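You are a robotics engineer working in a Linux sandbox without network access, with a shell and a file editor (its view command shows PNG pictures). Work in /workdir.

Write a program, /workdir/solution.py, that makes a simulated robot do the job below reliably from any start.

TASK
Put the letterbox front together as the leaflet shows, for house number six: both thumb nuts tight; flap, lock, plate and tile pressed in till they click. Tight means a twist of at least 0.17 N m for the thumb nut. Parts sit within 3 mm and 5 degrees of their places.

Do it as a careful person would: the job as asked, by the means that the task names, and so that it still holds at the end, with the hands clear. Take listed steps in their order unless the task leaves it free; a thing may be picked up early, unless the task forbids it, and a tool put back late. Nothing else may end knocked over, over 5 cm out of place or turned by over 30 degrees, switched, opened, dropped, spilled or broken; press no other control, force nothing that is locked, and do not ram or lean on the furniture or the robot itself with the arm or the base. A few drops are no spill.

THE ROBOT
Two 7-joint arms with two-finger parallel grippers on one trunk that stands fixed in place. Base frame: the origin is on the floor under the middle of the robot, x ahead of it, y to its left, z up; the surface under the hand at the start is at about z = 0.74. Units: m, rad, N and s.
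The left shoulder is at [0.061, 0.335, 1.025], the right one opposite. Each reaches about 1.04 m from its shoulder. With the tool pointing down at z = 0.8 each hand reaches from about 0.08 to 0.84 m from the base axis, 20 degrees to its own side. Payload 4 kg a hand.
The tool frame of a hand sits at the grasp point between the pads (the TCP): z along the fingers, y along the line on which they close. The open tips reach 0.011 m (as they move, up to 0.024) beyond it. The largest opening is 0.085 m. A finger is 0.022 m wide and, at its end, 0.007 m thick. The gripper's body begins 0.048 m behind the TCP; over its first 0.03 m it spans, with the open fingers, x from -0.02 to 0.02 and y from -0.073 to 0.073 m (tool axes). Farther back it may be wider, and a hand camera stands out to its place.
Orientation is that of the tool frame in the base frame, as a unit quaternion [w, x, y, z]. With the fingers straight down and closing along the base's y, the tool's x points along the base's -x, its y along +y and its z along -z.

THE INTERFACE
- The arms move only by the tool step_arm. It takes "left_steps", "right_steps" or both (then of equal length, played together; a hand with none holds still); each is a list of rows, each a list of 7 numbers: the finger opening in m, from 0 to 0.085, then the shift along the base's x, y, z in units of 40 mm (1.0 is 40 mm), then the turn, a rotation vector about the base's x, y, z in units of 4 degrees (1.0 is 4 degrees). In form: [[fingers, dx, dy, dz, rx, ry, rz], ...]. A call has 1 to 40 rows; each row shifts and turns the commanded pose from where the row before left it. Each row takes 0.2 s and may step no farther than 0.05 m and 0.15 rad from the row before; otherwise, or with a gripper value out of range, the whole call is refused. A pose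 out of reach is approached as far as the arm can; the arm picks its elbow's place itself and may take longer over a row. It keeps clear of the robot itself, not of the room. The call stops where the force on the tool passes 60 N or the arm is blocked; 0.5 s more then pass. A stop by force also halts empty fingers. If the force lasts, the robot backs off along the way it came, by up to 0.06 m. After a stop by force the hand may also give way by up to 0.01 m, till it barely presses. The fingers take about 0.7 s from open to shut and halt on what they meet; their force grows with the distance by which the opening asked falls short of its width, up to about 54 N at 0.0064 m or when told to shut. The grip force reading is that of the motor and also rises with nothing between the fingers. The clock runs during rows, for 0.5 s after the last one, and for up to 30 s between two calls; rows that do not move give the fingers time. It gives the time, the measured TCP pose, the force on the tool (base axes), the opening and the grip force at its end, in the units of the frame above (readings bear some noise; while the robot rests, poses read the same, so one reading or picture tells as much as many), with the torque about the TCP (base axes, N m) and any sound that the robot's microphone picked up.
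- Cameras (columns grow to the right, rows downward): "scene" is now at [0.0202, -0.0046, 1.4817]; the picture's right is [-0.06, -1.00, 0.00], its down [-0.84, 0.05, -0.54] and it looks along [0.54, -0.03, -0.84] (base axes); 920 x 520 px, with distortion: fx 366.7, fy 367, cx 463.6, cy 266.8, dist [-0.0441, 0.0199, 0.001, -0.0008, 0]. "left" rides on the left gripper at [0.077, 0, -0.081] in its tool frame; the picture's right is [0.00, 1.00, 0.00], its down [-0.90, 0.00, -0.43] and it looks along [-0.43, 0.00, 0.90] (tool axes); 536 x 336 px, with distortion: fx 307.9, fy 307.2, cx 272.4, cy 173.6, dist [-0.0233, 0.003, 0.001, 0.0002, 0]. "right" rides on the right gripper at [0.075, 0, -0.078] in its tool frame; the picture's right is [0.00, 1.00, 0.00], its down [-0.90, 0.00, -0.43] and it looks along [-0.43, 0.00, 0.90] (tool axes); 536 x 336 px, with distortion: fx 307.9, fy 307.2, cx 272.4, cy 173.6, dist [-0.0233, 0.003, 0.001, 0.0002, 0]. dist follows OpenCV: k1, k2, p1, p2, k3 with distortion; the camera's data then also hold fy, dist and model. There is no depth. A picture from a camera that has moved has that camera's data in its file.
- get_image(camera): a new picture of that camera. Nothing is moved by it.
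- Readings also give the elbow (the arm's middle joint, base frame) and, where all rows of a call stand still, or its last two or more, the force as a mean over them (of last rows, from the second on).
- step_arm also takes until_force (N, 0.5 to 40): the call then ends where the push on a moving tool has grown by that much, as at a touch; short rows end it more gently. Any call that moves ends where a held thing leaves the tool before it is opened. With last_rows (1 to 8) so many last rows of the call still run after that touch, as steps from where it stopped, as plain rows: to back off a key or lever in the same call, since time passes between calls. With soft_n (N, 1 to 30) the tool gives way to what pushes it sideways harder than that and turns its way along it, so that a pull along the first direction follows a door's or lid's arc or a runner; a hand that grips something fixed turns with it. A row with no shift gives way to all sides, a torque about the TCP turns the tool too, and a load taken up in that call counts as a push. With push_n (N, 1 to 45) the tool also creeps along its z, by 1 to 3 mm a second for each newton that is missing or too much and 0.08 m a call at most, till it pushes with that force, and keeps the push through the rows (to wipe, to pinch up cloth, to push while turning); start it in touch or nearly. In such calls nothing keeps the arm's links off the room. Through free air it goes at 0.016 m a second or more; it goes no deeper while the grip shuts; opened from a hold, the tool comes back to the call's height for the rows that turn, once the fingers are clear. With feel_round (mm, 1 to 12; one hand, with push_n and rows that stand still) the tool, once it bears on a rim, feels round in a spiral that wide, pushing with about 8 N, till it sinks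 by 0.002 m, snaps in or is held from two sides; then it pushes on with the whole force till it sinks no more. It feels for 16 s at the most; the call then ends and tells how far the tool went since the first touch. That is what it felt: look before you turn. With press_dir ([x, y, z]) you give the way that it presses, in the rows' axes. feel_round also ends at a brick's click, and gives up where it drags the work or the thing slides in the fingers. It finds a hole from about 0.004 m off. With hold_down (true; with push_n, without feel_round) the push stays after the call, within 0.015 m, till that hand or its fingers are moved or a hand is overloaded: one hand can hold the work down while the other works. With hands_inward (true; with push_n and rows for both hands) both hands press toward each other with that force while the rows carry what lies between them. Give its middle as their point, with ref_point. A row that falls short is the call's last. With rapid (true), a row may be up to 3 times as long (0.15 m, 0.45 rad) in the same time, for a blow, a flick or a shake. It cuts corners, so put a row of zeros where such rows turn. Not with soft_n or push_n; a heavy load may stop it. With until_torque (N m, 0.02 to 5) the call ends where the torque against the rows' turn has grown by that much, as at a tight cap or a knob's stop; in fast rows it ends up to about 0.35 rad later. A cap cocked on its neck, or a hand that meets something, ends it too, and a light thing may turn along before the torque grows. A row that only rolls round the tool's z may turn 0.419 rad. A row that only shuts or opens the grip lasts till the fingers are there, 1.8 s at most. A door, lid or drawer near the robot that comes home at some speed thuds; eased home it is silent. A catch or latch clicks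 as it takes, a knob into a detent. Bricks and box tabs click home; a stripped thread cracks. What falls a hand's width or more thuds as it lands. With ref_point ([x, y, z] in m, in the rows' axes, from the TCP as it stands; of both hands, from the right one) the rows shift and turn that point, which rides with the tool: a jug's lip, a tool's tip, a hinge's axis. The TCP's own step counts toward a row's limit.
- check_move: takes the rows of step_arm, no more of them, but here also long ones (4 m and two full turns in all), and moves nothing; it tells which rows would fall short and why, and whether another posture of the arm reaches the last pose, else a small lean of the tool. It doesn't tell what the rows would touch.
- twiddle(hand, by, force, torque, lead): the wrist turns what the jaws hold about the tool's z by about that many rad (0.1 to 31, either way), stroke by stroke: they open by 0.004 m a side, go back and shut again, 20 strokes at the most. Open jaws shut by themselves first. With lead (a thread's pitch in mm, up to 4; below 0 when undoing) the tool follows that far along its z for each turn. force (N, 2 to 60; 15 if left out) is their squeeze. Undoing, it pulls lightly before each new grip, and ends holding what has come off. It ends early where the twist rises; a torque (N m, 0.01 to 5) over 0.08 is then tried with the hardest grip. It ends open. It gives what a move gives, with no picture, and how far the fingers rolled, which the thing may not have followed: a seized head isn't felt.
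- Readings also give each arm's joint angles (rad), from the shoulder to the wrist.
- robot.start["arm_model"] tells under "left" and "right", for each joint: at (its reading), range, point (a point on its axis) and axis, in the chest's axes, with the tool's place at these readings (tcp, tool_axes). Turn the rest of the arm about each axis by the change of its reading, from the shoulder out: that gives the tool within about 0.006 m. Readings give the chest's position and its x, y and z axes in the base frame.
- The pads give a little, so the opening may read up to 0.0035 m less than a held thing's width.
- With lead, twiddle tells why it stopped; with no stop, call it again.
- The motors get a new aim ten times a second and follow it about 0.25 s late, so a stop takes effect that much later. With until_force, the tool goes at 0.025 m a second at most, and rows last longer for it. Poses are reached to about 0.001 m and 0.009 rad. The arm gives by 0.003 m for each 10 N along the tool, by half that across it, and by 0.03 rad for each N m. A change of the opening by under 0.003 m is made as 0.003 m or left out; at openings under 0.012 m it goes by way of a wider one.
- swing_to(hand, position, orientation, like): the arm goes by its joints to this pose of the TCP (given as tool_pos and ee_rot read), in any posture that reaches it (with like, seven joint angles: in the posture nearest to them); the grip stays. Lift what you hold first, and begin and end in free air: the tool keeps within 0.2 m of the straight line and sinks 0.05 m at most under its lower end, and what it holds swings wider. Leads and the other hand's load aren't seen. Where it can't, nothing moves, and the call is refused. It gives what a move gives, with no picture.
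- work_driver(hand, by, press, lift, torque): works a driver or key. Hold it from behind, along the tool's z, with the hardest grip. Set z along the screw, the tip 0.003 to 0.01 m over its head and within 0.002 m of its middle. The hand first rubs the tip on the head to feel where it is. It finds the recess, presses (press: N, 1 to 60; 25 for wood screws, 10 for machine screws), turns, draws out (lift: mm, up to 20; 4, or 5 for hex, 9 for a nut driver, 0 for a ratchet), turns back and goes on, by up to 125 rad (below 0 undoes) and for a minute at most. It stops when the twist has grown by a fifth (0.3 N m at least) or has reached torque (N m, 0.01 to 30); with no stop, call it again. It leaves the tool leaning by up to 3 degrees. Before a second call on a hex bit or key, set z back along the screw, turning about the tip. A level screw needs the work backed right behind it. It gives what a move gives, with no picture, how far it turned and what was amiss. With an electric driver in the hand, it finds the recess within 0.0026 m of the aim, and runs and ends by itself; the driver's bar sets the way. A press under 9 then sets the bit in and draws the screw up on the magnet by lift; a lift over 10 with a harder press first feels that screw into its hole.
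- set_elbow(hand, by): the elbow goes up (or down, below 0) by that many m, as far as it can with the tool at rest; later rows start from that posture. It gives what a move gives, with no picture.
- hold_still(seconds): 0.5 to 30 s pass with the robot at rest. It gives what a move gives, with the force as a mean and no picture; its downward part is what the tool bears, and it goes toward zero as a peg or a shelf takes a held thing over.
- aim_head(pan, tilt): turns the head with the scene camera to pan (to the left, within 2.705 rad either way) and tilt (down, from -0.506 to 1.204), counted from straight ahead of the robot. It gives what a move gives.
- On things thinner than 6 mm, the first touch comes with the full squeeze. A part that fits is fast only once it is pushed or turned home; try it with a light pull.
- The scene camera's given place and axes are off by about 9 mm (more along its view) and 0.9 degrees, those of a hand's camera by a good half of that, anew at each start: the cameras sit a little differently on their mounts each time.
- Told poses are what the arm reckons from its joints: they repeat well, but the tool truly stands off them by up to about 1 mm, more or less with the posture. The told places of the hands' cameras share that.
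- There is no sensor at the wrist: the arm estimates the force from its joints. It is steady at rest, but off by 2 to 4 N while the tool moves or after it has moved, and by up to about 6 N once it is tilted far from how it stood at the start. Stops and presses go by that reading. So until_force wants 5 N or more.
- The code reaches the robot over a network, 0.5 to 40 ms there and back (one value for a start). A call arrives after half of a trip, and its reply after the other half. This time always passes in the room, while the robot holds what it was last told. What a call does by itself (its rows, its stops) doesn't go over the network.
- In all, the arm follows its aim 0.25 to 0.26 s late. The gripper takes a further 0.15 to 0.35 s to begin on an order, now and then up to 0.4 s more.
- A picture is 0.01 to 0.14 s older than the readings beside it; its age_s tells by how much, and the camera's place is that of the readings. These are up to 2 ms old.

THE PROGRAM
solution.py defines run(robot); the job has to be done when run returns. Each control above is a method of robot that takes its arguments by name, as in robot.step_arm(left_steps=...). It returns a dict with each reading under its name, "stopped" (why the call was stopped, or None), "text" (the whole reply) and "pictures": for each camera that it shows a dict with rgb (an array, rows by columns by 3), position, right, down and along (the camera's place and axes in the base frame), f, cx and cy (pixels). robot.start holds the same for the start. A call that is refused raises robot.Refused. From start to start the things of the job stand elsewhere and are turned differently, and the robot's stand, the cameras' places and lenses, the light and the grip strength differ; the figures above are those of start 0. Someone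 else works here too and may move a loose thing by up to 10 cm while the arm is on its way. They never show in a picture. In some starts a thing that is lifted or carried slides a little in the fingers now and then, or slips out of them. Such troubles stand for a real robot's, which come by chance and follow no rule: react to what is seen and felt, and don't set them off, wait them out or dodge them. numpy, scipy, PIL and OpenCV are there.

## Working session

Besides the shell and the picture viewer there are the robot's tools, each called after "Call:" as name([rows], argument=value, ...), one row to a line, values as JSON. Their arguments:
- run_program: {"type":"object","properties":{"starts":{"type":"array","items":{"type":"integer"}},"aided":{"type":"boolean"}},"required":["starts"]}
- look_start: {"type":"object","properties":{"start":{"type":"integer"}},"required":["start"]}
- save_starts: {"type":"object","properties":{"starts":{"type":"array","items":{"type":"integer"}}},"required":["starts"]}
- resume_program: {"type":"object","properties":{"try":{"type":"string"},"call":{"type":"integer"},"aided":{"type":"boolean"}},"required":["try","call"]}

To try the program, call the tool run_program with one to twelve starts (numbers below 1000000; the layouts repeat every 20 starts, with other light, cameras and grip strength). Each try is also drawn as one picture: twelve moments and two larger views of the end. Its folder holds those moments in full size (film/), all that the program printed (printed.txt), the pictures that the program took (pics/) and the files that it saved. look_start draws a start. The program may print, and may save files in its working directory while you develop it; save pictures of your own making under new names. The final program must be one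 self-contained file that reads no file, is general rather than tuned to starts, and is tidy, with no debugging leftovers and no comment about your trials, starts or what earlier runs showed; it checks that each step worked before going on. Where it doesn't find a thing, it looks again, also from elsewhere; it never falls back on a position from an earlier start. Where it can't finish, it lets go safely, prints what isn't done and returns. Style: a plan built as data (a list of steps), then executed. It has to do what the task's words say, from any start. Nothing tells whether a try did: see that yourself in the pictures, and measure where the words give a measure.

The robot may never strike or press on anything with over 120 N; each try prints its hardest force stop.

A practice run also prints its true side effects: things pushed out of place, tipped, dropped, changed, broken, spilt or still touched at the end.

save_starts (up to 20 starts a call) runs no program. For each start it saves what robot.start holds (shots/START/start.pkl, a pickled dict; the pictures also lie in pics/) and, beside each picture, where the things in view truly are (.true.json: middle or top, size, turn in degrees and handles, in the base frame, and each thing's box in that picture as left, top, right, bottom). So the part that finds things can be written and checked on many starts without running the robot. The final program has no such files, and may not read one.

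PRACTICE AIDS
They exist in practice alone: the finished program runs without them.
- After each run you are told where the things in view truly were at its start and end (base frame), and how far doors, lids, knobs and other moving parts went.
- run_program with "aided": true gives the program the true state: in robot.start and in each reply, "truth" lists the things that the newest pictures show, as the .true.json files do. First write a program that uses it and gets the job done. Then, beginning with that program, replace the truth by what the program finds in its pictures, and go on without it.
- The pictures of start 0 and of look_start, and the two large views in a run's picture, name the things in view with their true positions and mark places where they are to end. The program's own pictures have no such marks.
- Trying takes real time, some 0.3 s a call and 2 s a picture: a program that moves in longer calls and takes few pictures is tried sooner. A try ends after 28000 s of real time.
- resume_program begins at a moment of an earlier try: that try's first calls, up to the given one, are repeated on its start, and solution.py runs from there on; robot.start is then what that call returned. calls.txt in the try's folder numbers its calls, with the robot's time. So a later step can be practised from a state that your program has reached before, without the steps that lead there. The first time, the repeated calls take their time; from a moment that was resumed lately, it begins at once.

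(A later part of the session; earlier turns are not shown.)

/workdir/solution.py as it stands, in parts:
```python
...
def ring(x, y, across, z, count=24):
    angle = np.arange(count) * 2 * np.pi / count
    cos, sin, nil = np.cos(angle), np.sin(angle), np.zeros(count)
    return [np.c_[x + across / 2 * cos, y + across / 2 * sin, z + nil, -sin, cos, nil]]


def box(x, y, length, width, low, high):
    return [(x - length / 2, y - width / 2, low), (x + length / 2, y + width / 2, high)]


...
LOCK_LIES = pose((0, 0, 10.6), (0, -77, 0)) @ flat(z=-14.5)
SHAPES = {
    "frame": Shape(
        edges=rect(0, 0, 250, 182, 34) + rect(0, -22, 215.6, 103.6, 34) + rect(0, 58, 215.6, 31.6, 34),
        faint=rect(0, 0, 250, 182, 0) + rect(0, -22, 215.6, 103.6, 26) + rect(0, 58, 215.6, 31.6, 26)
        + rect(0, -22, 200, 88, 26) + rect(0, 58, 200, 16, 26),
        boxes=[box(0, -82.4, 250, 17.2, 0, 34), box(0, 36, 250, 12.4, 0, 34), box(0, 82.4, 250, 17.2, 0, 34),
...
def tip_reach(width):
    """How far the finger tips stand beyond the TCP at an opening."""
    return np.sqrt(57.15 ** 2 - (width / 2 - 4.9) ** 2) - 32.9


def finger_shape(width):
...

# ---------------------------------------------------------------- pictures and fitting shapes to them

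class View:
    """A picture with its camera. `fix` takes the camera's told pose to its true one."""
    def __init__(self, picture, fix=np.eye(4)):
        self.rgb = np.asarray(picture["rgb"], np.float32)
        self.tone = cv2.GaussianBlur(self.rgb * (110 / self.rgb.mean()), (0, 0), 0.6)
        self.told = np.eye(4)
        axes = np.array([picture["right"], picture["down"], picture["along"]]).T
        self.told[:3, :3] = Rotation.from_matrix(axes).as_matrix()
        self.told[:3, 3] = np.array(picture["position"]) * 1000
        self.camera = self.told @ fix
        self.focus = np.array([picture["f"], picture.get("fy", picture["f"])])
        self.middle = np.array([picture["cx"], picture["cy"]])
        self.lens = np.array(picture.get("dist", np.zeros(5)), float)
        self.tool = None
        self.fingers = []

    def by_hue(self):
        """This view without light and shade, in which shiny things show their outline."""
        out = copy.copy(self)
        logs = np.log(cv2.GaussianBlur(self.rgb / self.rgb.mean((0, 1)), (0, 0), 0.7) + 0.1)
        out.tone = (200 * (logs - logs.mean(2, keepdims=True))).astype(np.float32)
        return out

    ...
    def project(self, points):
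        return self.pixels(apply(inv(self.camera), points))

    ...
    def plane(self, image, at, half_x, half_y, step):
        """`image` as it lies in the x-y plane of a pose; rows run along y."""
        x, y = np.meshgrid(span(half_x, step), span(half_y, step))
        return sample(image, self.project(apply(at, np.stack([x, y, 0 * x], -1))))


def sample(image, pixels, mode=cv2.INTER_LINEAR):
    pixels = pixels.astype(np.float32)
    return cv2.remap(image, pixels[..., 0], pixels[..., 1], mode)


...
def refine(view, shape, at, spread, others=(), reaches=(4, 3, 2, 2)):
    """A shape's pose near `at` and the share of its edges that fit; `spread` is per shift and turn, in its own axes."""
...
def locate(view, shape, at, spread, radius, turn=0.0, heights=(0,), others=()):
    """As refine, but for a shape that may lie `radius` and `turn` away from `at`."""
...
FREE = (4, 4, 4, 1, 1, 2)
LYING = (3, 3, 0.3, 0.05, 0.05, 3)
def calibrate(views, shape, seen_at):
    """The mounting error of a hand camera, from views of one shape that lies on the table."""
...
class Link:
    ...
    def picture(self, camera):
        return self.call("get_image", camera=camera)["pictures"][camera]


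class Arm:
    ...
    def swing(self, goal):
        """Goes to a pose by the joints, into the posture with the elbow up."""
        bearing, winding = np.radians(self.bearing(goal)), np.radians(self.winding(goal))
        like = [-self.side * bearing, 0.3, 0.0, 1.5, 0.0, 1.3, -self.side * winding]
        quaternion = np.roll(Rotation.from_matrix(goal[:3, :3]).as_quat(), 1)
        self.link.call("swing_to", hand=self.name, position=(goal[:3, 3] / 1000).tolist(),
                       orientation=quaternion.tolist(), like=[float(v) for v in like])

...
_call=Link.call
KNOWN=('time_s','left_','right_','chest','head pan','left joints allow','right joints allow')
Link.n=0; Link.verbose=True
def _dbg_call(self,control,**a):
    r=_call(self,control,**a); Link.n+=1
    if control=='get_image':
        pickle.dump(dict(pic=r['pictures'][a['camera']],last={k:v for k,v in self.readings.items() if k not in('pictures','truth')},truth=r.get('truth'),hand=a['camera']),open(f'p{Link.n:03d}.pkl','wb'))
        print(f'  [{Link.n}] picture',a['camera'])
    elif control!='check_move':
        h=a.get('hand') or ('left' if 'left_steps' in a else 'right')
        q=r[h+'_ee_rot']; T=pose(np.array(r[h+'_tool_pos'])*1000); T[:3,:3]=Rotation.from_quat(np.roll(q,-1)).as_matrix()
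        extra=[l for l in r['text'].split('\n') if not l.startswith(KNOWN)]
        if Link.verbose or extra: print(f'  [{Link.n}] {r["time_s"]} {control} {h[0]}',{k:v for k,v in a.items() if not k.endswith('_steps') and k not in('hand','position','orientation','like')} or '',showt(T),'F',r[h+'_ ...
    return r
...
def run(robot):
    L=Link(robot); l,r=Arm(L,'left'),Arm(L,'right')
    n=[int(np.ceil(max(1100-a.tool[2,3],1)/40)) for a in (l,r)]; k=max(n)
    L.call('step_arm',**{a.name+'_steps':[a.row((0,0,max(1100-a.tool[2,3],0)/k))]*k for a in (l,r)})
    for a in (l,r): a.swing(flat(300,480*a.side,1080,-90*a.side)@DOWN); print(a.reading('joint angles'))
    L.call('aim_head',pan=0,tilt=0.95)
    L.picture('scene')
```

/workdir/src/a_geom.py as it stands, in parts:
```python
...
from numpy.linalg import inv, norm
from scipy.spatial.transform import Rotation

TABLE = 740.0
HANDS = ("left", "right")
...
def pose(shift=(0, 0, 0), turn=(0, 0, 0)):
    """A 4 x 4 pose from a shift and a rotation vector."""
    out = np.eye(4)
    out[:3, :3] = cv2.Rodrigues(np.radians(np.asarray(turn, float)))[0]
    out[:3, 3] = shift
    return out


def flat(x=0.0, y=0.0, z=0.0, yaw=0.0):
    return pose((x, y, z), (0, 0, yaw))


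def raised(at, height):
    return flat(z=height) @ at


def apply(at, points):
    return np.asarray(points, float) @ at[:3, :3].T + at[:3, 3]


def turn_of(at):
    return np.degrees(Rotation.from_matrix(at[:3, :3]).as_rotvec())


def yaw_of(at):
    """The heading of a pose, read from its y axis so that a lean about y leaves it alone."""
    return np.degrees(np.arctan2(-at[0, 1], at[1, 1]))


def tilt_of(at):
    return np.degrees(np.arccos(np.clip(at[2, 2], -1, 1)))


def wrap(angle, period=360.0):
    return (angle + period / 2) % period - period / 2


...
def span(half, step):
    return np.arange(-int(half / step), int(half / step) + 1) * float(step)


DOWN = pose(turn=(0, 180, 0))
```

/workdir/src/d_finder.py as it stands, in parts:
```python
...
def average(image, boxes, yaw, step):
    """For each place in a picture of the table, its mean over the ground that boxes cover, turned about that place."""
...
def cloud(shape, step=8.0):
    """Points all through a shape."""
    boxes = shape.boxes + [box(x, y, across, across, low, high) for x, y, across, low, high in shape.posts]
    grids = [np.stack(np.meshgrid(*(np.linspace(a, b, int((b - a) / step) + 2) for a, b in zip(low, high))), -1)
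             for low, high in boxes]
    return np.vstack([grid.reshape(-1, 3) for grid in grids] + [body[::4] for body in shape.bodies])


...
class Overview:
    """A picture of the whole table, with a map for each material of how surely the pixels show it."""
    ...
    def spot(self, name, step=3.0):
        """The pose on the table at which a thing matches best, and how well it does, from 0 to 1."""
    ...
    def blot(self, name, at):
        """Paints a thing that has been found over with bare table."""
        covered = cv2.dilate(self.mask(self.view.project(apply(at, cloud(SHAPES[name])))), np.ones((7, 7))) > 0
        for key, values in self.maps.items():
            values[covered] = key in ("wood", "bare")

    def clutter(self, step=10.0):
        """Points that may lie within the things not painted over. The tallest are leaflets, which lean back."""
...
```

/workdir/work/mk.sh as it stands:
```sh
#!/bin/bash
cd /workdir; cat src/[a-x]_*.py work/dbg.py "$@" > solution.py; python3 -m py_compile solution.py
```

```bash
cd /workdir; python3 - <<'EOF'
p='src/a_geom.py'; s=open(p).read()
s=s.replace("from scipy.spatial.transform import Rotation","from scipy.spatial import cKDTree\nfrom scipy.spatial.transform import Rotation")
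s=s.replace('''def wrap(angle''','''def apart(one, two):
    """The distance and the angle between two poses."""
    return norm(one[:3, 3] - two[:3, 3]), norm(turn_of(one @ inv(two)))


def wrap(angle''')
open(p,'w').write(s)
EOF
cat > src/e_arm.py <<'EOF'


# ---------------------------------------------------------------- the arms

class Failed(Exception):
    """A step did not work."""


class Link:
    """The robot, its newest readings and the number of clicks that it has heard."""

    def __init__(self, robot):
        self.robot = robot
        self.readings = dict(robot.start)
        self.clicks = 0

    def call(self, control, **arguments):
        try:
            reply = getattr(self.robot, control)(**arguments)
        except self.robot.Refused as refusal:
            raise Failed(f"{control} was refused: {refusal}") from None
        self.readings.update(reply)
        self.clicks += any(line.startswith("heard") and ("snap" in line or "click" in line)
                           for line in reply["text"].splitlines())
        return reply

    def picture(self, camera):
        return self.call("get_image", camera=camera)["pictures"][camera]


class Arm:
    HAND = 309.0    # from the wrist to the TCP
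    EASY = 715.0    # the arm keeps some bend with the wrist this far from the shoulder

    def __init__(self, link, name):
        self.link, self.name = link, name
        self.side = 1 if name == "left" else -1
        self.shoulder = np.array([61.0, 335.0 * self.side, 1025.0])
        self.home = flat(300, 480 * self.side, 1080, -90 * self.side) @ DOWN
        self.opening = min(self.width, 85.0)
        self.mount = inv(self.tool) @ View(link.robot.start["pictures"][name]).told
        self.fix = None     # the mounting error of its camera
        self.aim = None     # where it was last told to go
        self.load = None

    def reading(self, what):
        return np.array(self.link.readings[f"{self.name}_{what}"], float)

    @property
    def tool(self):
        out = pose(self.reading("tool_pos") * 1000)
        out[:3, :3] = Rotation.from_quat(np.roll(self.reading("ee_rot"), -1)).as_matrix()
        return out

    @property
    def width(self):
        return float(self.reading("width")) * 1000

    def look(self):
        view = View(self.link.picture(self.name), np.eye(4) if self.fix is None else self.fix)
        view.tool = view.told @ inv(self.mount)
        view.fingers = [(finger_shape(self.width), view.tool)]
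        return view

    def bearing(self, at):
        return np.degrees(np.arctan2(*(at[:2, 3] - self.shoulder[:2])[::-1]))

    def winding(self, at):
        """How far the last joint is turned from its middle with the tool at a pose."""
        return wrap(yaw_of(at) - self.bearing(at) - 180)

    def stretch(self, at):
        return norm(apply(at, (0, 0, -self.HAND)) - self.shoulder)

    def eased(self, at, pivot):
        """A pose leant about a point toward the shoulder, just so far that the arm gets there easily."""
        axis = apply(flat(yaw=self.bearing(pose(pivot))), (0, -1, 0))
        for lean in range(0, 45, 2):
            out = pose(pivot, axis * lean) @ pose(-pivot) @ at
            if self.stretch(out) <= self.EASY:
                break
        return out

    def route(self, goals, step=35.0, sweep=7.5):
        """Poses, a row apart, through the goals; the wrist turns the way that keeps it off its stops."""
        here = self.tool
        if self.aim is not None and max(apart(self.aim, here)) > 3:
            here = self.aim
        joint = -self.side * np.degrees(self.reading("joint angles")[6])
        winding = joint + wrap(self.winding(here) - joint)
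        poses = [here]
        for goal in goals:
            spin = wrap(yaw_of(goal) - yaw_of(here))
            wound = winding + spin - (self.bearing(goal) - self.bearing(here))
            if abs(wound) > (195 if abs(spin) < 45 else 180):
                spin, wound = spin + wrap(wound) - wound, wrap(wound)
            upright = flat(yaw=-yaw_of(here)) @ here
            lean = turn_of(flat(yaw=-yaw_of(goal)) @ goal @ inv(upright))
            shift = goal[:3, 3] - here[:3, 3]
            count = int(np.ceil(max(norm(shift) / step, np.hypot(spin, norm(lean)) / sweep, 1e-6)))
            for part in np.arange(1, count + 1) / count:
                between = flat(yaw=yaw_of(here) + spin * part) @ pose(turn=lean * part) @ upright
                between[:3, 3] = here[:3, 3] + shift * part
                poses.append(between)
            here, winding = goal, wound
        return poses

    def row(self, shift=(0, 0, 0), turn=(0, 0, 0)):
        return [self.opening / 1000, *(float(v) / 40 for v in shift), *(float(v) / 4 for v in turn)]

    def rows(self, poses):
        return [self.row(two[:3, 3] - one[:3, 3], turn_of(two @ inv(one))) for one, two in zip(poses, poses[1:])]

    def reaches(self, *goals):
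        rows = self.rows(self.route(goals, 200, 45))
        return "fall short" not in self.link.call("check_move", **{self.name + "_steps": rows})["text"]

    def play(self, rows, **options):
        """Plays rows and tells why they were stopped, if they were."""
        for first in range(0, len(rows), 40):
            stopped = self.link.call("step_arm", **{self.name + "_steps": rows[first:first + 40]}, **options)["stopped"]
            if stopped:
                self.aim = None
                return stopped
        return None

    def move(self, *goals, step=35.0, **options):
        rows = self.rows(self.route(goals, step)) + [self.row()]
        self.aim = goals[-1]
        return self.play(rows, **options)

    def go(self, *goals, step=35.0):
        stopped = self.move(*goals, step=step)
        if stopped or max(apart(self.tool, goals[-1])) > 10:
            raise Failed(f"the {self.name} hand did not get there: {stopped or 'out of reach'}")

    def lift(self, height):
        self.go(raised(self.tool, height), step=15)

    def lower(self, goal):
        """Goes gently to a pose, and tells whether it met something on the way."""
        return bool(self.move(goal, step=3, until_force=6))

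    def settle(self, goal, lever=20.0):
        """Nudges the tool till what lies up to `lever` from it is where it should be."""
        self.aim = None
        for _ in range(3):
            shift, turn = goal[:3, 3] - self.tool[:3, 3], turn_of(goal @ inv(self.tool))
            if norm(shift[:2]) < 0.4 and abs(np.radians(turn[2])) * lever < 0.4 and abs(shift[2]) < 0.8:
                return
            self.play([self.row(0.6 * shift, 0.6 * turn), self.row()])

    def grip(self, opening):
        self.opening = float(np.clip(opening, 0, 85))
        self.play([self.row()])

    def use(self, control, **arguments):
        """Runs one of the robot's own routines with this hand."""
        self.aim = None
        return self.link.call(control, hand=self.name, **arguments)

    def swing_home(self):
        """Goes aside by the joints, into the posture with the elbow up."""
        bearing, winding = np.radians(self.bearing(self.home)), np.radians(self.winding(self.home))
        like = np.array([-self.side * bearing, 0.3, 0.0, 1.5, 0.0, 1.3, -self.side * winding])
        quaternion = np.roll(Rotation.from_matrix(self.home[:3, :3]).as_quat(), 1)
        self.use("swing_to", position=(self.home[:3, 3] / 1000).tolist(), orientation=quaternion.tolist(),
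                 like=like.tolist())
EOF
cat > src/f_parts.py <<'EOF'


# ---------------------------------------------------------------- how the parts are handled

def strokes(*paths):
    return np.vstack([line(one, two, 1.0)[:, :3] for path in paths for one, two in zip(path, path[1:])])


SIX = np.vstack([ring(0.3, -6.8, 15.6, 15)[0][:, :3], strokes([(-7.5, -4, 15), (-5.5, 6, 15), (0, 12.5, 15), (6, 16, 15)])])
MAIL = strokes([(-19.3, -7.5, 15), (-19.3, 7, 15), (-13.3, -2.5, 15), (-7.3, 7, 15), (-7.3, -7.5, 15)],
               [(5.6, 2.5, 15), (5.6, -7.5, 15)], [(11.5, 2.5, 15), (11.5, -7.5, 15)], [(18, 8, 15), (18, -7.5, 15)])
ANY_WAY = tuple(range(0, 360, 30))


@dataclass
class Part:
    width: float                # between the pads, which close along its y
    tips: tuple                 # where the finger tips hold it
    rim: float                  # how high over its seat it meets the rim of its hole
    sunk: float                 # it is in its hole when it stands no higher than this
    top: float = 0.0            # where it is pressed
    spins: tuple = (0,)         # the turns that leave it as good as the same
    rest: float = 0.0           # how high over the table it waits
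    marks: np.ndarray = None    # points that tell which way round it lies
    ink: float = -1.0           # whether they are lighter or darker than the rest of it


PARTS = {
    "flap": Part(12, (0, 0, 8), rim=8, sunk=4, top=21, spins=(0, 180)),
    "hatch": Part(12.5, (0, 42, 9.5), rim=8, sunk=2.5, marks=ring(3, -20, 9, 8.7)[0][:, :3]),
    "panel": Part(56, (0, 0, 1.5), rim=17, sunk=3, rest=12, marks=ring(3, -8, 10, 8)[0][:, :3]),
    "nut": Part(24.5, (0, 0, 2), rim=9, sunk=7.6, spins=ANY_WAY),
    "lock": Part(22.5, (0, 0, 19), rim=16.5, sunk=13, top=29, spins=ANY_WAY),
    "plate": Part(24, (0, 0, 5), rim=3.5, sunk=2.1, top=15, marks=MAIL, ink=1.0),
    "tile": Part(44, (0, 0, 5), rim=3.5, sunk=2.1, top=15, marks=SIX),
}


@dataclass(eq=False)
class Thing:
    """A part where it lies, or, in the hand, where it sits in the tool's frame."""
    kind: str
    at: np.ndarray
    lying: bool = False     # a lock on its side

    @property
    def shape_name(self):
        return "lying lock" if self.lying else self.kind

    @property
    def shape(self):
        return SHAPES[self.shape_name]

    @property
    def own(self):
        """The pose of the frame in which it stands upright."""
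        return self.at @ LOCK_LIES if self.lying else self.at


def pinch(tips, width, yaw=0.0, lean=0.0):
    """The tool's pose with the finger tips at a point; leant, with their lower corners at its height."""
    tips = np.add(tips, (0, 0, 11 * abs(np.sin(np.radians(lean)))))
    return flat(*tips, yaw) @ pose(turn=(0, lean, 0)) @ flat(z=tip_reach(width)) @ DOWN


def grips(thing):
    """The ways to take a thing: the tool's pose in its frame, each with a cost."""
    part = PARTS[thing.kind]
    if thing.lying:
        head, back = apply(LOCK_LIES, (0, 0, 22.5)), flat(z=tip_reach(part.width) - 4) @ DOWN
        return [(flat(*head, yaw) @ pose(turn=(0, lean, 0)) @ back, cost)
                for yaw, lean, cost in ((180, 45, 0), (180, 55, 0.3), (180, 35, 0.5), (0, -30, 2))]
    if len(part.spins) > 2:
        return [(pinch(part.tips, part.width, yaw), 0) for yaw in part.spins]
    return [(pinch(part.tips, part.width, yaw, lean), abs(lean) / 4) for yaw in (0, 180) for lean in (0, -8, 8, -16, 16)]


def contrast(view, kind, at):
    """How much more the marks of a part show where they should than where they would with it turned round."""
    part, grey = PARTS[kind], np.log(view.tone.mean(2) + 5)
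    here, there = (sample(grey, view.project(apply(at @ flat(yaw=yaw), part.marks))[None]).mean() for yaw in (0, 180))
    return part.ink * (here - there)


def keyway(view, lock):
    """By how much the keyway of an upright lock is turned from the y of a pose, and how dark it is."""
    face = np.log(view.plane(view.tone.mean(2), lock @ flat(z=29), 10, 10, 0.25) + 5).astype(np.float32)
    best = 0.0, 0.0
    for yaw in np.arange(-90, 90, 1.0):
        slot, sides = (average(face, [box(x, 0, 1.3, 8, 0, 0) for x in places], yaw, 0.25)[30:-30, 30:-30]
                       for places in ((0,), (-2.4, 2.4)))
        best = max(best, ((sides - slot).max(), yaw))
    return best[::-1]


def hand_balls(opening):
    """The hand and the wrist as balls in the tool's frame: x, y, z, radius."""
    tip, inner = tip_reach(opening), opening / 2
    pairs = [(6, inner + 4, tip - 6, 6), (-6, inner + 4, tip - 6, 6), (0, inner + 8, tip - 22, 12),
             (0, inner + 16, tip - 48, 20), (0, inner + 5, -65, 24), (70, 22, -88, 24), (52, 22, -150, 30)]
    return np.array([(x, side * y, z, radius) for x, y, z, radius in pairs for side in (-1, 1)]
                    + [(0, 0, z, 46) for z in range(-110, -330, -40)], float)
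EOF
cat > src/g_bench.py <<'EOF'


# ---------------------------------------------------------------- the bench: what is where, and moving about it

class Bench:
    MARGIN = 20.0

    def __init__(self, robot):
        self.link = Link(robot)
        self.arms = [Arm(self.link, name) for name in HANDS]
        self.arm = None                 # the one at work; the others are parked
        self.frame = None
        self.fitted = {}                # the parts on the frame by their names, with their poses in it
        self.loose = []
        self.clutter = np.zeros((0, 3))

    def place_of(self, name):
        return self.frame if name == "frame" else self.frame @ self.fitted[name].at

    # ---- keeping clear

    def obstacles(self, but=None):
        things = [Thing("frame", self.frame)] + [thing for thing in self.loose if thing is not but]
        things += [Thing(thing.kind, self.place_of(name)) for name, thing in self.fitted.items()]
        return cKDTree(np.vstack([self.clutter] + [apply(thing.at, cloud(thing.shape)) for thing in things]))

    def gaps(self, tree, poses, balls):
        """For each ball the least room that it has, up to the margin, with the tool at these poses."""
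        middles = np.stack([apply(at, balls[:, :3]) for at in poses])
        room = np.minimum(tree.query(middles, distance_upper_bound=80)[0], middles[..., 2] - TABLE + 12)
        return np.minimum(room.min(0) - balls[:, 3], self.MARGIN)

    def effort(self, tree, arm, at, opening):
        """How awkward a pose of the tool is."""
        cramped = self.MARGIN - self.gaps(tree, [at], hand_balls(opening))
        stretch = arm.stretch(at)
        return ((max(0, abs(arm.winding(at)) - 90) / 45) ** 2 + (max(0, stretch - 690) / 20) ** 2 + stretch / 400
                + (cramped ** 2).sum() / 200 + 0.2 * (arm is not self.arm))

    def choose(self, options, limit=np.inf):
        """Of options (cost, arm, poses, ...) the cheapest whose poses are in reach, if there is one."""
        for option in sorted(options, key=lambda option: option[0])[:12]:
            if option[0] < limit and option[1].reaches(*option[2]):
                note("chose", option[1].name, option[0], [(round(option[1].winding(at)), round(option[1].stretch(at))) for at in option[2]])
                return option
        return None

    def travel(self, goal):
        """Takes the hand at work to a pose by the lowest way that is clear."""
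        arm, tree = self.arm, self.obstacles()
        balls = hand_balls(max(arm.opening, arm.width))
        if arm.load:
            points = apply(arm.load.at, cloud(arm.load.shape, 20))
            balls = np.vstack([balls, np.c_[points, np.zeros(len(points))]])
        ends = arm.tool, goal
        needed = self.gaps(tree, ends, balls) - 3
        levels = min(at[2, 3] for at in ends) + np.array([0, 20, 45, 75, 110, 150, 200, 260])
        ways = [[raised(at, max(0, level - at[2, 3])) for at in ends] + [goal] for level in levels]
        arm.go(*min(ways, key=lambda way: np.maximum(needed - self.gaps(tree, arm.route(way, 15), balls), 0).max()))

    def park(self):
        if self.arm:
            self.travel(self.arm.home)
            self.arm.swing_home()
        self.arm = None

    def work_with(self, arm):
        if arm is not self.arm:
            self.park()
            self.arm = arm

    def clear_view(self):
        """Lifts both hands from where they start and swings them aside."""
        for arm in self.arms:
            arm.move(raised(arm.tool, max(0, 1100 - arm.tool[2, 3])))
        for arm in self.arms:
            arm.swing_home()

    # ---- looking

    def vantage(self, at, height, yaws, arms=None):
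        """Takes a hand to where its camera looks down on a pose, and gives the picture."""
        tree, options = self.obstacles(), []
        for arm, yaw in itertools.product(arms or self.arms, yaws):
            goal = arm.eased(flat(*at[:3, 3], yaw_of(at) + yaw) @ flat(-35, 0, height) @ DOWN, at[:3, 3])
            options.append((self.effort(tree, arm, goal, 85) + tilt_of(goal @ DOWN) / 10
                            + abs(arm.winding(goal) - arm.winding(arm.tool)) / 360, arm, [goal]))
        choice = self.choose(options)
        if not choice:
            raise Failed("no hand can get over it")
        self.work_with(choice[1])
        self.arm.opening = 85.0
        self.travel(choice[2][0])
        return self.arm.look()

    def survey(self, kinds):
        """Finds the frame and the loose parts of these kinds with the head camera, and the frame exactly by hand."""
        self.park()
        self.link.call("aim_head", pan=0.0, tilt=0.95)
        overview = Overview(View(self.link.picture("scene")))
        frame, merit = overview.spot("frame")
        if merit < 0.4:
            raise Failed("the frame is not to be seen")
        overview.blot("frame", frame)
        if self.fitted and abs(wrap(yaw_of(frame) - yaw_of(self.frame))) > 90:
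            frame = frame @ flat(yaw=180)
        self.frame, self.loose = frame, []
        for kind in sorted(kinds, key=[name.split()[-1] for name in PATCHES].index):
            thing = Thing(kind, np.eye(4), kind == "lock")
            at, merit = overview.spot(thing.shape_name)
            note("spot", kind, at, merit)
            if merit > 0.4:
                thing.at = raised(at, PARTS[kind].rest)
                overview.blot(thing.shape_name, thing.at)
                self.loose.append(thing)
        self.clutter = overview.clutter()

        self.measure_frame()
        error = pose(self.frame[:3, 3] - frame[:3, 3])
        self.clutter = apply(error, self.clutter)
        for thing in self.loose:
            thing.at = error @ thing.at

    def measure_frame(self):
        """Measures the frame; a hand that has not done so yet learns from it how its camera sits."""
        for arm in self.arms[::-1]:
            if arm.fix is None:
                self.learn_camera(arm)
        view = self.vantage(self.frame, 190, ANY_WAY)
        at, share = locate(view, SHAPES["frame"], self.frame, LYING, 36, 6)
        note("frame", at, share)
        if share < 0.45:
            raise Failed("the frame is not where the head camera saw it")
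        self.frame = flat(*at[:2, 3], TABLE, yaw_of(at))

    def learn_camera(self, arm):
        self.work_with(arm)
        arm.opening = 85.0
        at, views, poses = self.frame, [], []
        for winding, height in ((90, 200), (90, 105), (-90, 105), (-90, 200)):
            yaw = arm.bearing(self.frame) + 180 + winding * arm.side
            self.travel(arm.eased(flat(*at[:2, 3], TABLE, yaw) @ flat(-25, 0, height) @ DOWN, at[:3, 3]))
            view = arm.look()
            at, _ = locate(view, SHAPES["frame"], flat(*at[:2, 3], TABLE, yaw_of(at)), FREE,
                           24 if views else 40, 2 if views else 6, span(12, 6))
            at, share = refine(view, SHAPES["frame"], at, FREE)
            note("calib", at, share)
            if share < 0.6:
                raise Failed("the frame is not where the head camera saw it")
            views.append(view)
            poses.append(at)
        fix, at, error = calibrate(views, SHAPES["frame"], poses)
        note("fix", fix[:3, 3], turn_of(fix), at, error)
        if error > 2.5:
            raise Failed("the frame did not stay where it was")
        arm.fix, self.frame = fix, at

    def sight(self, view, thing, radius, turn):
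        """Finds a thing in a hand camera's picture, near where it is thought to lie."""
        shiny = bool(thing.shape.bodies)
        yaws = (0, 90, 180, 270) if turn > 90 else (0,)
        at, share = max((locate(view.by_hue() if shiny else view, thing.shape, thing.at @ flat(yaw=yaw), LYING, radius,
                                0 if thing.kind == "nut" else turn / len(yaws)) for yaw in yaws),
                        key=lambda result: result[1])
        note("sight", thing.kind, at, share, radius)
        if share < 0.4:
            raise Failed(f"the {thing.kind} is not where it was")
        thing.at = at

    def inspect(self, kind):
        """Looks closely at a loose part of a kind, and tells how it lies."""
        thing = next((thing for thing in self.loose if thing.kind == kind), None)
        if thing is None:
            raise Failed(f"no {kind} is to be seen")
        long = np.ptp(cloud(thing.shape)[:, 0]) > 100
        view = self.vantage(thing.at, 150 if long else 125, (0, 180) if long else ANY_WAY)
        turns = {"lock": 180, "plate": 15, "tile": 15}
        self.sight(view, thing, 24, turns.get(kind, 6))
        if PARTS[kind].marks is not None:
            note("contrast", contrast(view, kind, thing.at))
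            if contrast(view, kind, thing.at) < 0:
                thing.at = thing.at @ flat(yaw=180)
            self.sight(view, thing, 2, 1)
        return thing
EOF
cat > src/h_job.py <<'EOF'


# ---------------------------------------------------------------- the job

IN_HAND = (3, 0.3, 3, 0.2, 6, 0.3)      # the pads let a part slide along them and tip, hardly more


class Job(Bench):

    def seat_of(self, step):
        return self.place_of(step.base) @ step.seat

    # ---- taking and leaving

    def carries(self, step, thing):
        """The ways to take a thing to its seat: cost, arm, the tool's poses on the way, the grip, the spin."""
        part, tree, seat = PARTS[step.kind], self.obstacles(thing), self.seat_of(step)
        options = []
        for arm, (grip, cost) in itertools.product(self.arms, grips(thing)):
            pick = thing.at @ grip
            cost += self.effort(tree, arm, pick, part.width + 14)
            for spin in part.spins:
                put = seat @ flat(z=part.sunk, yaw=spin) @ inv(thing.own) @ pick
                extra = abs(arm.winding(put) - arm.winding(pick)) / 200 + (step.kind == "lock" and spin % 180 > 0)
                options.append((cost + extra + self.effort(tree, arm, put, part.width + 8), arm,
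                                [raised(pick, 30), pick, raised(put, 45), put], grip, spin))
        return options

    def take(self, thing, grip):
        arm, part = self.arm, PARTS[thing.kind]
        arm.opening = min(85.0, part.width + 14)
        self.travel(raised(thing.at @ grip, 28))
        before = thing.at
        self.sight(arm.look(), thing, 8, 4)
        if thing.kind == "nut":
            thing.at = flat(*thing.at[:3, 3], yaw_of(before))
        goal = thing.at @ grip
        arm.go(raised(goal, 22))
        if arm.lower(goal):
            raise Failed(f"the fingers met something over the {thing.kind}")
        arm.settle(goal)
        arm.grip(0)
        if abs(arm.width - part.width) > 2:
            raise Failed(f"the fingers did not close on the {thing.kind}")
        view = arm.look()
        view = view.by_hue() if thing.shape.bodies else view
        local = inv(view.tool) @ thing.at
        local = inv(grip) @ flat(x=(grip @ local)[0, 3] * 0)
        centred = thing.at
        at, share = refine(view, thing.shape, centred, LYING)
        note("gripped", thing.kind, at, share, "offset", inv(view.tool @ inv(grip)) @ at)
        seen, share = refine(view, thing.shape, at, IN_HAND)
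        note("gripped free", inv(at) @ seen, share)
        self.loose.remove(thing)
        arm.load = Thing(thing.kind, inv(view.tool) @ at, thing.lying)
        self.origin, self.seen = at, inv(view.tool) @ seen
        arm.lift(30)

    def check_load(self):
        """Looks at what the hand holds, and follows it if it has slid."""
        arm, load = self.arm, self.arm.load
        if abs(arm.width - PARTS[load.kind].width) > 3:
            arm.load = None
            raise Failed(f"the {load.kind} slipped out of the fingers")
        view = arm.look()
        at, share = refine(view.by_hue() if load.shape.bodies else view, load.shape, view.tool @ self.seen, IN_HAND)
        seen = inv(view.tool) @ at
        note("held", load.kind, inv(self.seen) @ seen, share)
        return view

    def release(self):
        arm = self.arm
        arm.grip(PARTS[arm.load.kind].width + 8)
        arm.load = None
        arm.lift(45)

    def put_back(self):
        """Lays what the hand holds down where it was taken from."""
        arm, load = self.arm, self.arm.load
        goal = self.origin @ inv(load.at)
        self.travel(raised(goal, 30))
        arm.lower(raised(goal, -2))
        self.loose.append(Thing(load.kind, arm.tool @ load.at, load.lying))
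        self.release()

    # ---- fitting

    def measure_base(self, view, step):
        """Takes the frame's place anew from what the picture shows of the part that is to carry a step's part."""
        name = "panel" if "panel" in self.fitted else "frame"
        load = self.arm.load
        others = [(load.shape, view.tool @ load.at)] if load else []
        others += [(thing.shape, self.place_of(key)) for key, thing in self.fitted.items() if key != name]
        known = self.place_of(name)
        at, share = locate(view, SHAPES[name], known, LYING, 5, 1, others=others)
        note("base", name, at, share)
        if share < 0.4:
            raise Failed("the frame is not where it was")
        self.frame = flat(*at[:2, 3], known[2, 3], yaw_of(at)) @ inv(known) @ self.frame

    def height(self, step):
        """How high the held part stands over its seat."""
        return (inv(self.seat_of(step)) @ self.arm.tool @ self.arm.load.own)[2, 3]

    def land(self, step, spin):
        """Brings the held part down into its hole, and tells whether it went in."""
        arm, part = self.arm, PARTS[step.kind]

        def over(height):
            return self.seat_of(step) @ flat(z=height, yaw=spin) @ inv(arm.load.own)

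        for height in (TABLE + 85 - self.seat_of(step)[2, 3], part.rim + 9):
            self.travel(over(height))
            self.measure_base(self.check_load(), step)
        arm.settle(over(part.rim + 6), np.ptp(cloud(SHAPES[step.kind])[:, 0]) / 2)
        arm.lower(raised(arm.tool, -part.rim - 10))
        note("landed", self.height(step), inv(self.seat_of(step)) @ arm.tool @ arm.load.own)
        if self.height(step) > part.sunk:
            arm.play([arm.row()] * 3, push_n=12, feel_round=3, press_dir=[0, 0, -1])
            arm.aim = None
            note("felt", self.height(step), inv(self.seat_of(step)) @ arm.tool @ arm.load.own)
        return self.height(step) < part.sunk + 0.7

    def push(self, clicks):
        """Pushes down harder and harder till a click is heard, eases off, and tells whether it was."""
        arm, touch = self.arm, self.arm.tool
        idle = arm.reading("ft_force")[2]
        for depth in np.arange(4, 28, 2.5):
            if self.link.clicks > clicks or arm.reading("ft_force")[2] > 48 or arm.move(raised(touch, -depth)):
                break
        note("pushed", idle, arm.reading("ft_force"), arm.tool[2, 3] - touch[2, 3], self.link.clicks - clicks)
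        arm.move(flat(z=arm.tool[2, 3] - touch[2, 3]) @ touch)
        return self.link.clicks > clicks

    def put(self, step):
        """Fetches a step's part and leaves it in its hole."""
        if step.name in self.fitted:
            return
        thing = self.inspect(step.kind)
        choice = self.choose(self.carries(step, thing), limit=25)
        if not choice:
            raise Failed(f"no hand can take the {step.kind} to its place")
        _, arm, _, grip, spin = choice
        self.work_with(arm)
        self.take(thing, grip)
        self.clicks = self.link.clicks
        for _ in range(3):
            if self.land(step, spin):
                break
            arm.lift(15)
        else:
            raise Failed(f"the {step.kind} does not go in")
        if PARTS[step.kind].top and not thing.lying:
            self.push(self.clicks)
        self.fitted[step.name] = Thing(step.kind, inv(self.frame) @ self.seat_of(step))
        if step.kind != "nut":
            self.release()

    def tighten(self, step):
        arm = self.arm
        arm.load = None
        for _ in range(4):
            reply = arm.use("twiddle", by=20.0, force=20, torque=0.28, lead=1.0)
            note("twiddled", reply["text"].splitlines()[-3:], arm.tool[2, 3] - self.seat_of(step)[2, 3])
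            if "twist" in reply["text"]:
                break
        arm.opening = arm.width
        arm.lift(45)

    def turn_keyway(self, step):
        """Turns the lock, which stands in its hole, till its keyway runs as in the leaflet."""
        part = PARTS["lock"]
        for _ in range(3):
            lock = raised(self.seat_of(step), 11)
            view = self.vantage(lock, 80, ANY_WAY, [self.arm])
            self.measure_base(view, step)
            lock = raised(self.seat_of(step), 11)
            error, depth = keyway(view, lock)
            note("keyway", error, depth)
            if abs(error) < 2.5:
                return
            arm, tree = self.arm, self.obstacles()
            options = []
            for yaw in ANY_WAY:
                poses = [lock @ pinch(part.tips, part.width, yaw + turn) for turn in (error, 0)]
                options.append((sum(self.effort(tree, arm, at, 34) for at in poses), arm, poses))
            start, end = self.choose(options)[2]
            arm.opening = part.width + 12
            self.travel(raised(start, 25))
            arm.lower(start)
            arm.settle(start)
            arm.grip(part.width - 2)
            arm.go(end)
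            arm.grip(part.width + 12)
            arm.lift(40)

    def press(self, step):
        """Presses a part in with the shut fingers, unless it has clicked already."""
        if self.link.clicks > self.clicks:
            return
        arm, tree, part = self.arm, self.obstacles(), PARTS[step.kind]
        top = self.seat_of(step) @ flat(z=part.top)
        poses = [arm.eased(top @ pinch((0, 0, 0), 0, yaw), top[:3, 3]) for yaw in ANY_WAY]
        goal = min(poses, key=lambda at: self.effort(tree, arm, at, 0) + apart(at, arm.tool)[1] / 180)
        arm.opening = 0.0
        self.travel(raised(goal, part.sunk + 12))
        arm.settle(raised(goal, part.sunk + 8))
        arm.lower(raised(goal, -4))
        clicked = self.push(self.clicks)
        arm.lift(40)
        if not clicked:
            raise Failed(f"the {step.kind} did not click")

    def confirm(self, step):
        """Looks whether a step's part sits in its place."""
        seat = self.seat_of(step)
        view = self.vantage(seat, 110, (0, 180) if step.kind in ("flap", "hatch", "panel") else ANY_WAY, [self.arm])
        thing = self.fitted[step.name]
        others = [(other.shape, self.place_of(key)) for key, other in self.fitted.items() if other is not thing]
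        at, share = locate(view.by_hue() if thing.shape.bodies else view, thing.shape, seat, LYING, 4, 0, others=others)
        note("confirm", step.name, inv(seat) @ at, share, contrast(view, step.kind, at) if PARTS[step.kind].marks is not None else None)
        if step.kind == "panel":
            thing.at = inv(self.frame) @ flat(*at[:2, 3], seat[2, 3], yaw_of(at))


@dataclass
class Step:
    name: str
    kind: str
    base: str           # what carries it
    seat: np.ndarray    # its pose on that
    actions: tuple


LAY = Job.put, Job.confirm
CLICK = Job.put, Job.press, Job.confirm
SCREW = Job.put, Job.tighten, Job.confirm
PLAN = [
    Step("flap", "flap", "frame", flat(0, 58, 26), CLICK),
    Step("hatch", "hatch", "frame", flat(0, -22, 26), LAY),
    Step("panel", "panel", "hatch", flat(0, -12, 9), LAY),
    Step("left nut", "nut", "panel", flat(-86, 0, 8), SCREW),
    Step("right nut", "nut", "panel", flat(86, 0, 8), SCREW),
    Step("lock", "lock", "panel", flat(3, -8, -7.5), (Job.put, Job.turn_keyway, Job.press, Job.confirm)),
    Step("plate", "plate", "panel", flat(-41, 8, 5), CLICK),
    Step("tile", "tile", "panel", flat(46, 0, 5), CLICK),
]
TRIES = 3


def carry_out(job, step):
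    """Does a step, looking over the table anew after each mishap. Gives the reason if it cannot."""
    reason = None
    for _ in range(TRIES):
        try:
            if reason or job.frame is None:
                job.survey([other.kind for other in PLAN if other.name not in job.fitted])
            for action in step.actions:
                action(job, step)
            return None
        except Failed as failure:
            reason = str(failure)
            note("FAILED", step.name, reason)
            if job.arm and job.arm.load:
                job.put_back()
    return reason


def run(robot):
    job = Job(robot)
    job.clear_view()
    for index, step in enumerate(PLAN):
        note("STEP", step.name)
        reason = carry_out(job, step)
        if reason:
            print(f"Not done: {', '.join(rest.name for rest in PLAN[index:])} ({reason}).")
            break
    job.park()
EOF
cat > work/dbg.py <<'EOF'


# ---- debug layer
import pickle, time
np.set_printoptions(suppress=True,precision=2,linewidth=220)
def show(at): return np.r_[at[:3,3],turn_of(inv(flat(yaw=yaw_of(at)))@at)[:2],yaw_of(at)].round(2)
def showt(at): return show(at@inv(DOWN))
_log=open('log.txt','w')
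def _fmt(x):
    if isinstance(x,np.ndarray) and x.shape==(4,4): x=show(x)
    if isinstance(x,np.ndarray): return '['+' '.join(f'{v:.1f}' for v in x.ravel())+']'
    return f'{x:.2f}' if isinstance(x,(float,np.floating)) else str(x)
def note(*a):
    s=' '.join(_fmt(x) for x in a); print('#',s,file=_log,flush=True)
    if a[0] in ('FAILED',): print(f'[{Link.n}]',s[:150])
_call=Link.call
KNOWN=('time_s','left_','right_','chest','head pan','left joints allow','right joints allow')
Link.n=0
def _dbg_call(self,control,**a):
    Link.n+=1
    try: r=_call(self,control,**a)
    except Failed as e: print(f'  [{Link.n}] REFUSED',e,file=_log,flush=True); raise
    if control=='get_image':
        pic=dict(r['pictures'][a['camera']]); arm=[x for x in Link.job.arms if x.name==a['camera']]
        pickle.dump(dict(pic=pic,last={k:v for k,v in self.readings.items() if k not in('pictures','truth')},truth=r.get('truth'),hand=a['camera'],fix=arm[0].fix if arm else None,
            state=dict(frame=Link.job.frame,fitted={k:(t.kind,t.at) for k,t in Link.job.fitted.items()},loose=[(t.shape_name,t.at) for t in Link.job.loose],load=(arm[0].load.shape_name,arm[0].load.at) if arm and arm[0].load else None)),open(f'p{Link.n:03d}.pkl','wb'))
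        print(f'  [{Link.n}] picture',a['camera'],file=_log,flush=True)
    elif control=='check_move':
        if 'fall short' in r['text']: print(f'  [{Link.n}] check',r['text'][:200].replace('\n',' '),file=_log,flush=True)
    else:
        h=a.get('hand') or ('left' if 'left_steps' in a else 'right')
        q=r[h+'_ee_rot']; T=pose(np.array(r[h+'_tool_pos'])*1000); T[:3,:3]=Rotation.from_quat(np.roll(q,-1)).as_matrix()
        extra=[l[:130] for l in r['text'].split('\n') if not l.startswith(KNOWN)]
        print(f'  [{Link.n}] {r["time_s"]} {control[:5]} {h[0]}',{k:v for k,v in a.items() if not k.endswith('_steps') and k not in('hand','position','orientation','like')} or '',_fmt(showt(T)),'F',r[h+'_ft_force'],'w',round(r[h+'_width']*1000,1),'j',_fmt(np.array(r[h+'_joint angles'])),extra or '',file=_log,flush=True)
    return r
Link.call=_dbg_call
_init=Bench.__init__
def _dbg_init(self,robot): _init(self,robot); Link.job=self
Bench.__init__=_dbg_init
EOF
bash work/mk.sh; wc -l solution.py
```

```text
1289 solution.py
```

```bash
cd /workdir; python3 - <<'EOF'
p='src/h_job.py'; s=open(p).read()
s=s.replace('''        local = inv(view.tool) @ thing.at
        local = inv(grip) @ flat(x=(grip @ local)[0, 3] * 0)
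        centred = thing.at
        at, share = refine(view, thing.shape, centred, LYING)
''','''        at, share = refine(view, thing.shape, thing.at, LYING)
''').replace("flat(3, -8, -7.5)","flat(3, -8, -8.3)")
open(p,'w').write(s)
EOF
bash work/mk.sh; python3 -m pyflakes solution.py 2>/dev/null | head
```

```text
(no output)
```

Call:
run_program(starts=[20], aided=true)

```text
start 20: the program crashed; ended at 927 s after 345 calls; force stops 0; side effects: none; picture: runs/016_start20/film.png
truly, at the start (base frame, m): letterbox frame middle [0.534, -0.02, 0.757], turned -93.0 degrees; letterbox hatch middle [0.602, 0.293, 0.753], turned -75.0 degrees; face panel middle [0.402, 0.253, 0.756], turned -117.0 degrees; slot flap middle [0.345, -0.045, 0.75], turned -82.0 degrees; thumb nut middle [0.429, -0.189, 0.75], turned -31.0 degrees; thumb nut middle [0.421, -0.267, 0.75], turned -100.0 degrees; lock barrel middle [0.316, -0.252, 0.751], turned -99.0 degrees; mail plate middle [0.722, -0.261, 0.747], turned -40.0 degrees; number tile middle [0.504, -0.238, 0.747], turned -43.0 degrees; panel rest middle [0.402, 0.253, 0.746], turned -117.0 degrees; letterbox leaflet middle [0.804, 0.112, 0.873], turned -93.0 degrees
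truly, at the end (base frame, m): letterbox frame middle [0.527, -0.016, 0.757], turned -95.0 degrees; letterbox hatch middle [0.505, -0.014, 0.779], turned -95.0 degrees; face panel middle [0.492, -0.013, 0.78], turned -95.0 degrees; slot flap middle [0.585, -0.021, 0.777], turned -95.0 degrees; thumb nut middle [0.5, 0.073, 0.794], turned -17.0 degrees; thumb nut middle [0.486, -0.099, 0.794], turned -94.0 degrees; lock barrel middle [0.485, -0.015, 0.783], turned -92.0 degrees; mail plate middle [0.722, -0.261, 0.747], turned -40.0 degrees; number tile middle [0.504, -0.238, 0.747], turned -43.0 degrees; brass pot middle [0.395, 0.69, 0.771], turned -90.0 degrees; sprig block middle [0.56, 0.54, 0.76], turned -90.0 degrees; panel rest middle [0.401, 0.253, 0.746], turned -117.0 degrees; round planter middle [0.555, 0.69, 0.789], turned -90.0 degrees
[106] FAILED hatch the hatch does not go in
[188] FAILED panel the panel does not go in
[339] FAILED plate swing_to was refused: it found no way there; nothing moved
[341] FAILED plate swing_to was refused: it found no way there; nothing moved
[343] FAILED plate swing_to was refused: it found no way there; nothing moved
Not done: plate, tile (swing_to was refused: it found no way there; nothing moved).
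Traceback (most recent call last):
  File "solution.py", line 1247, in run
    job.park()
    ~~~~~~~~^^
  File "solution.py", line 852, in park
    self.arm.swing_home()
    ~~~~~~~~~~~~~~~~~~~^^
  File "solution.py", line 685, in swing_home
    self.use("swing_to", position=(self.home[:3, 3] / 1000).tolist(), orientation=quaternion.tolist(),
    ~~~~~~~~^^^^^^^^^^^^^^^^^^^^^^^^^^^^^^^^^^^^^^^^^^^^^^^^^^^^^^^^^^^^^^^^^^^^^^^^^^^^^^^^^^^^^^^^^^
  File "solution.py", line 678, in use
    return self.link.call(control, hand=self.name, **arguments)
           ~~~~~~~~~~~~~~^^^^^^^^^^^^^^^^^^^^^^^^^^^^^^^^^^^^^^
  File "solution.py", line 1268, in _dbg_call
    try: r=_call(self,control,**a)
           ~~~~~^^^^^^^^^^^^^^^^^^
  File "solution.py", line 539, in call
    raise Failed(f"{control} was refused: {refusal}") from None
<run_path>.Failed: swing_to was refused: it found no way there; nothing moved
```

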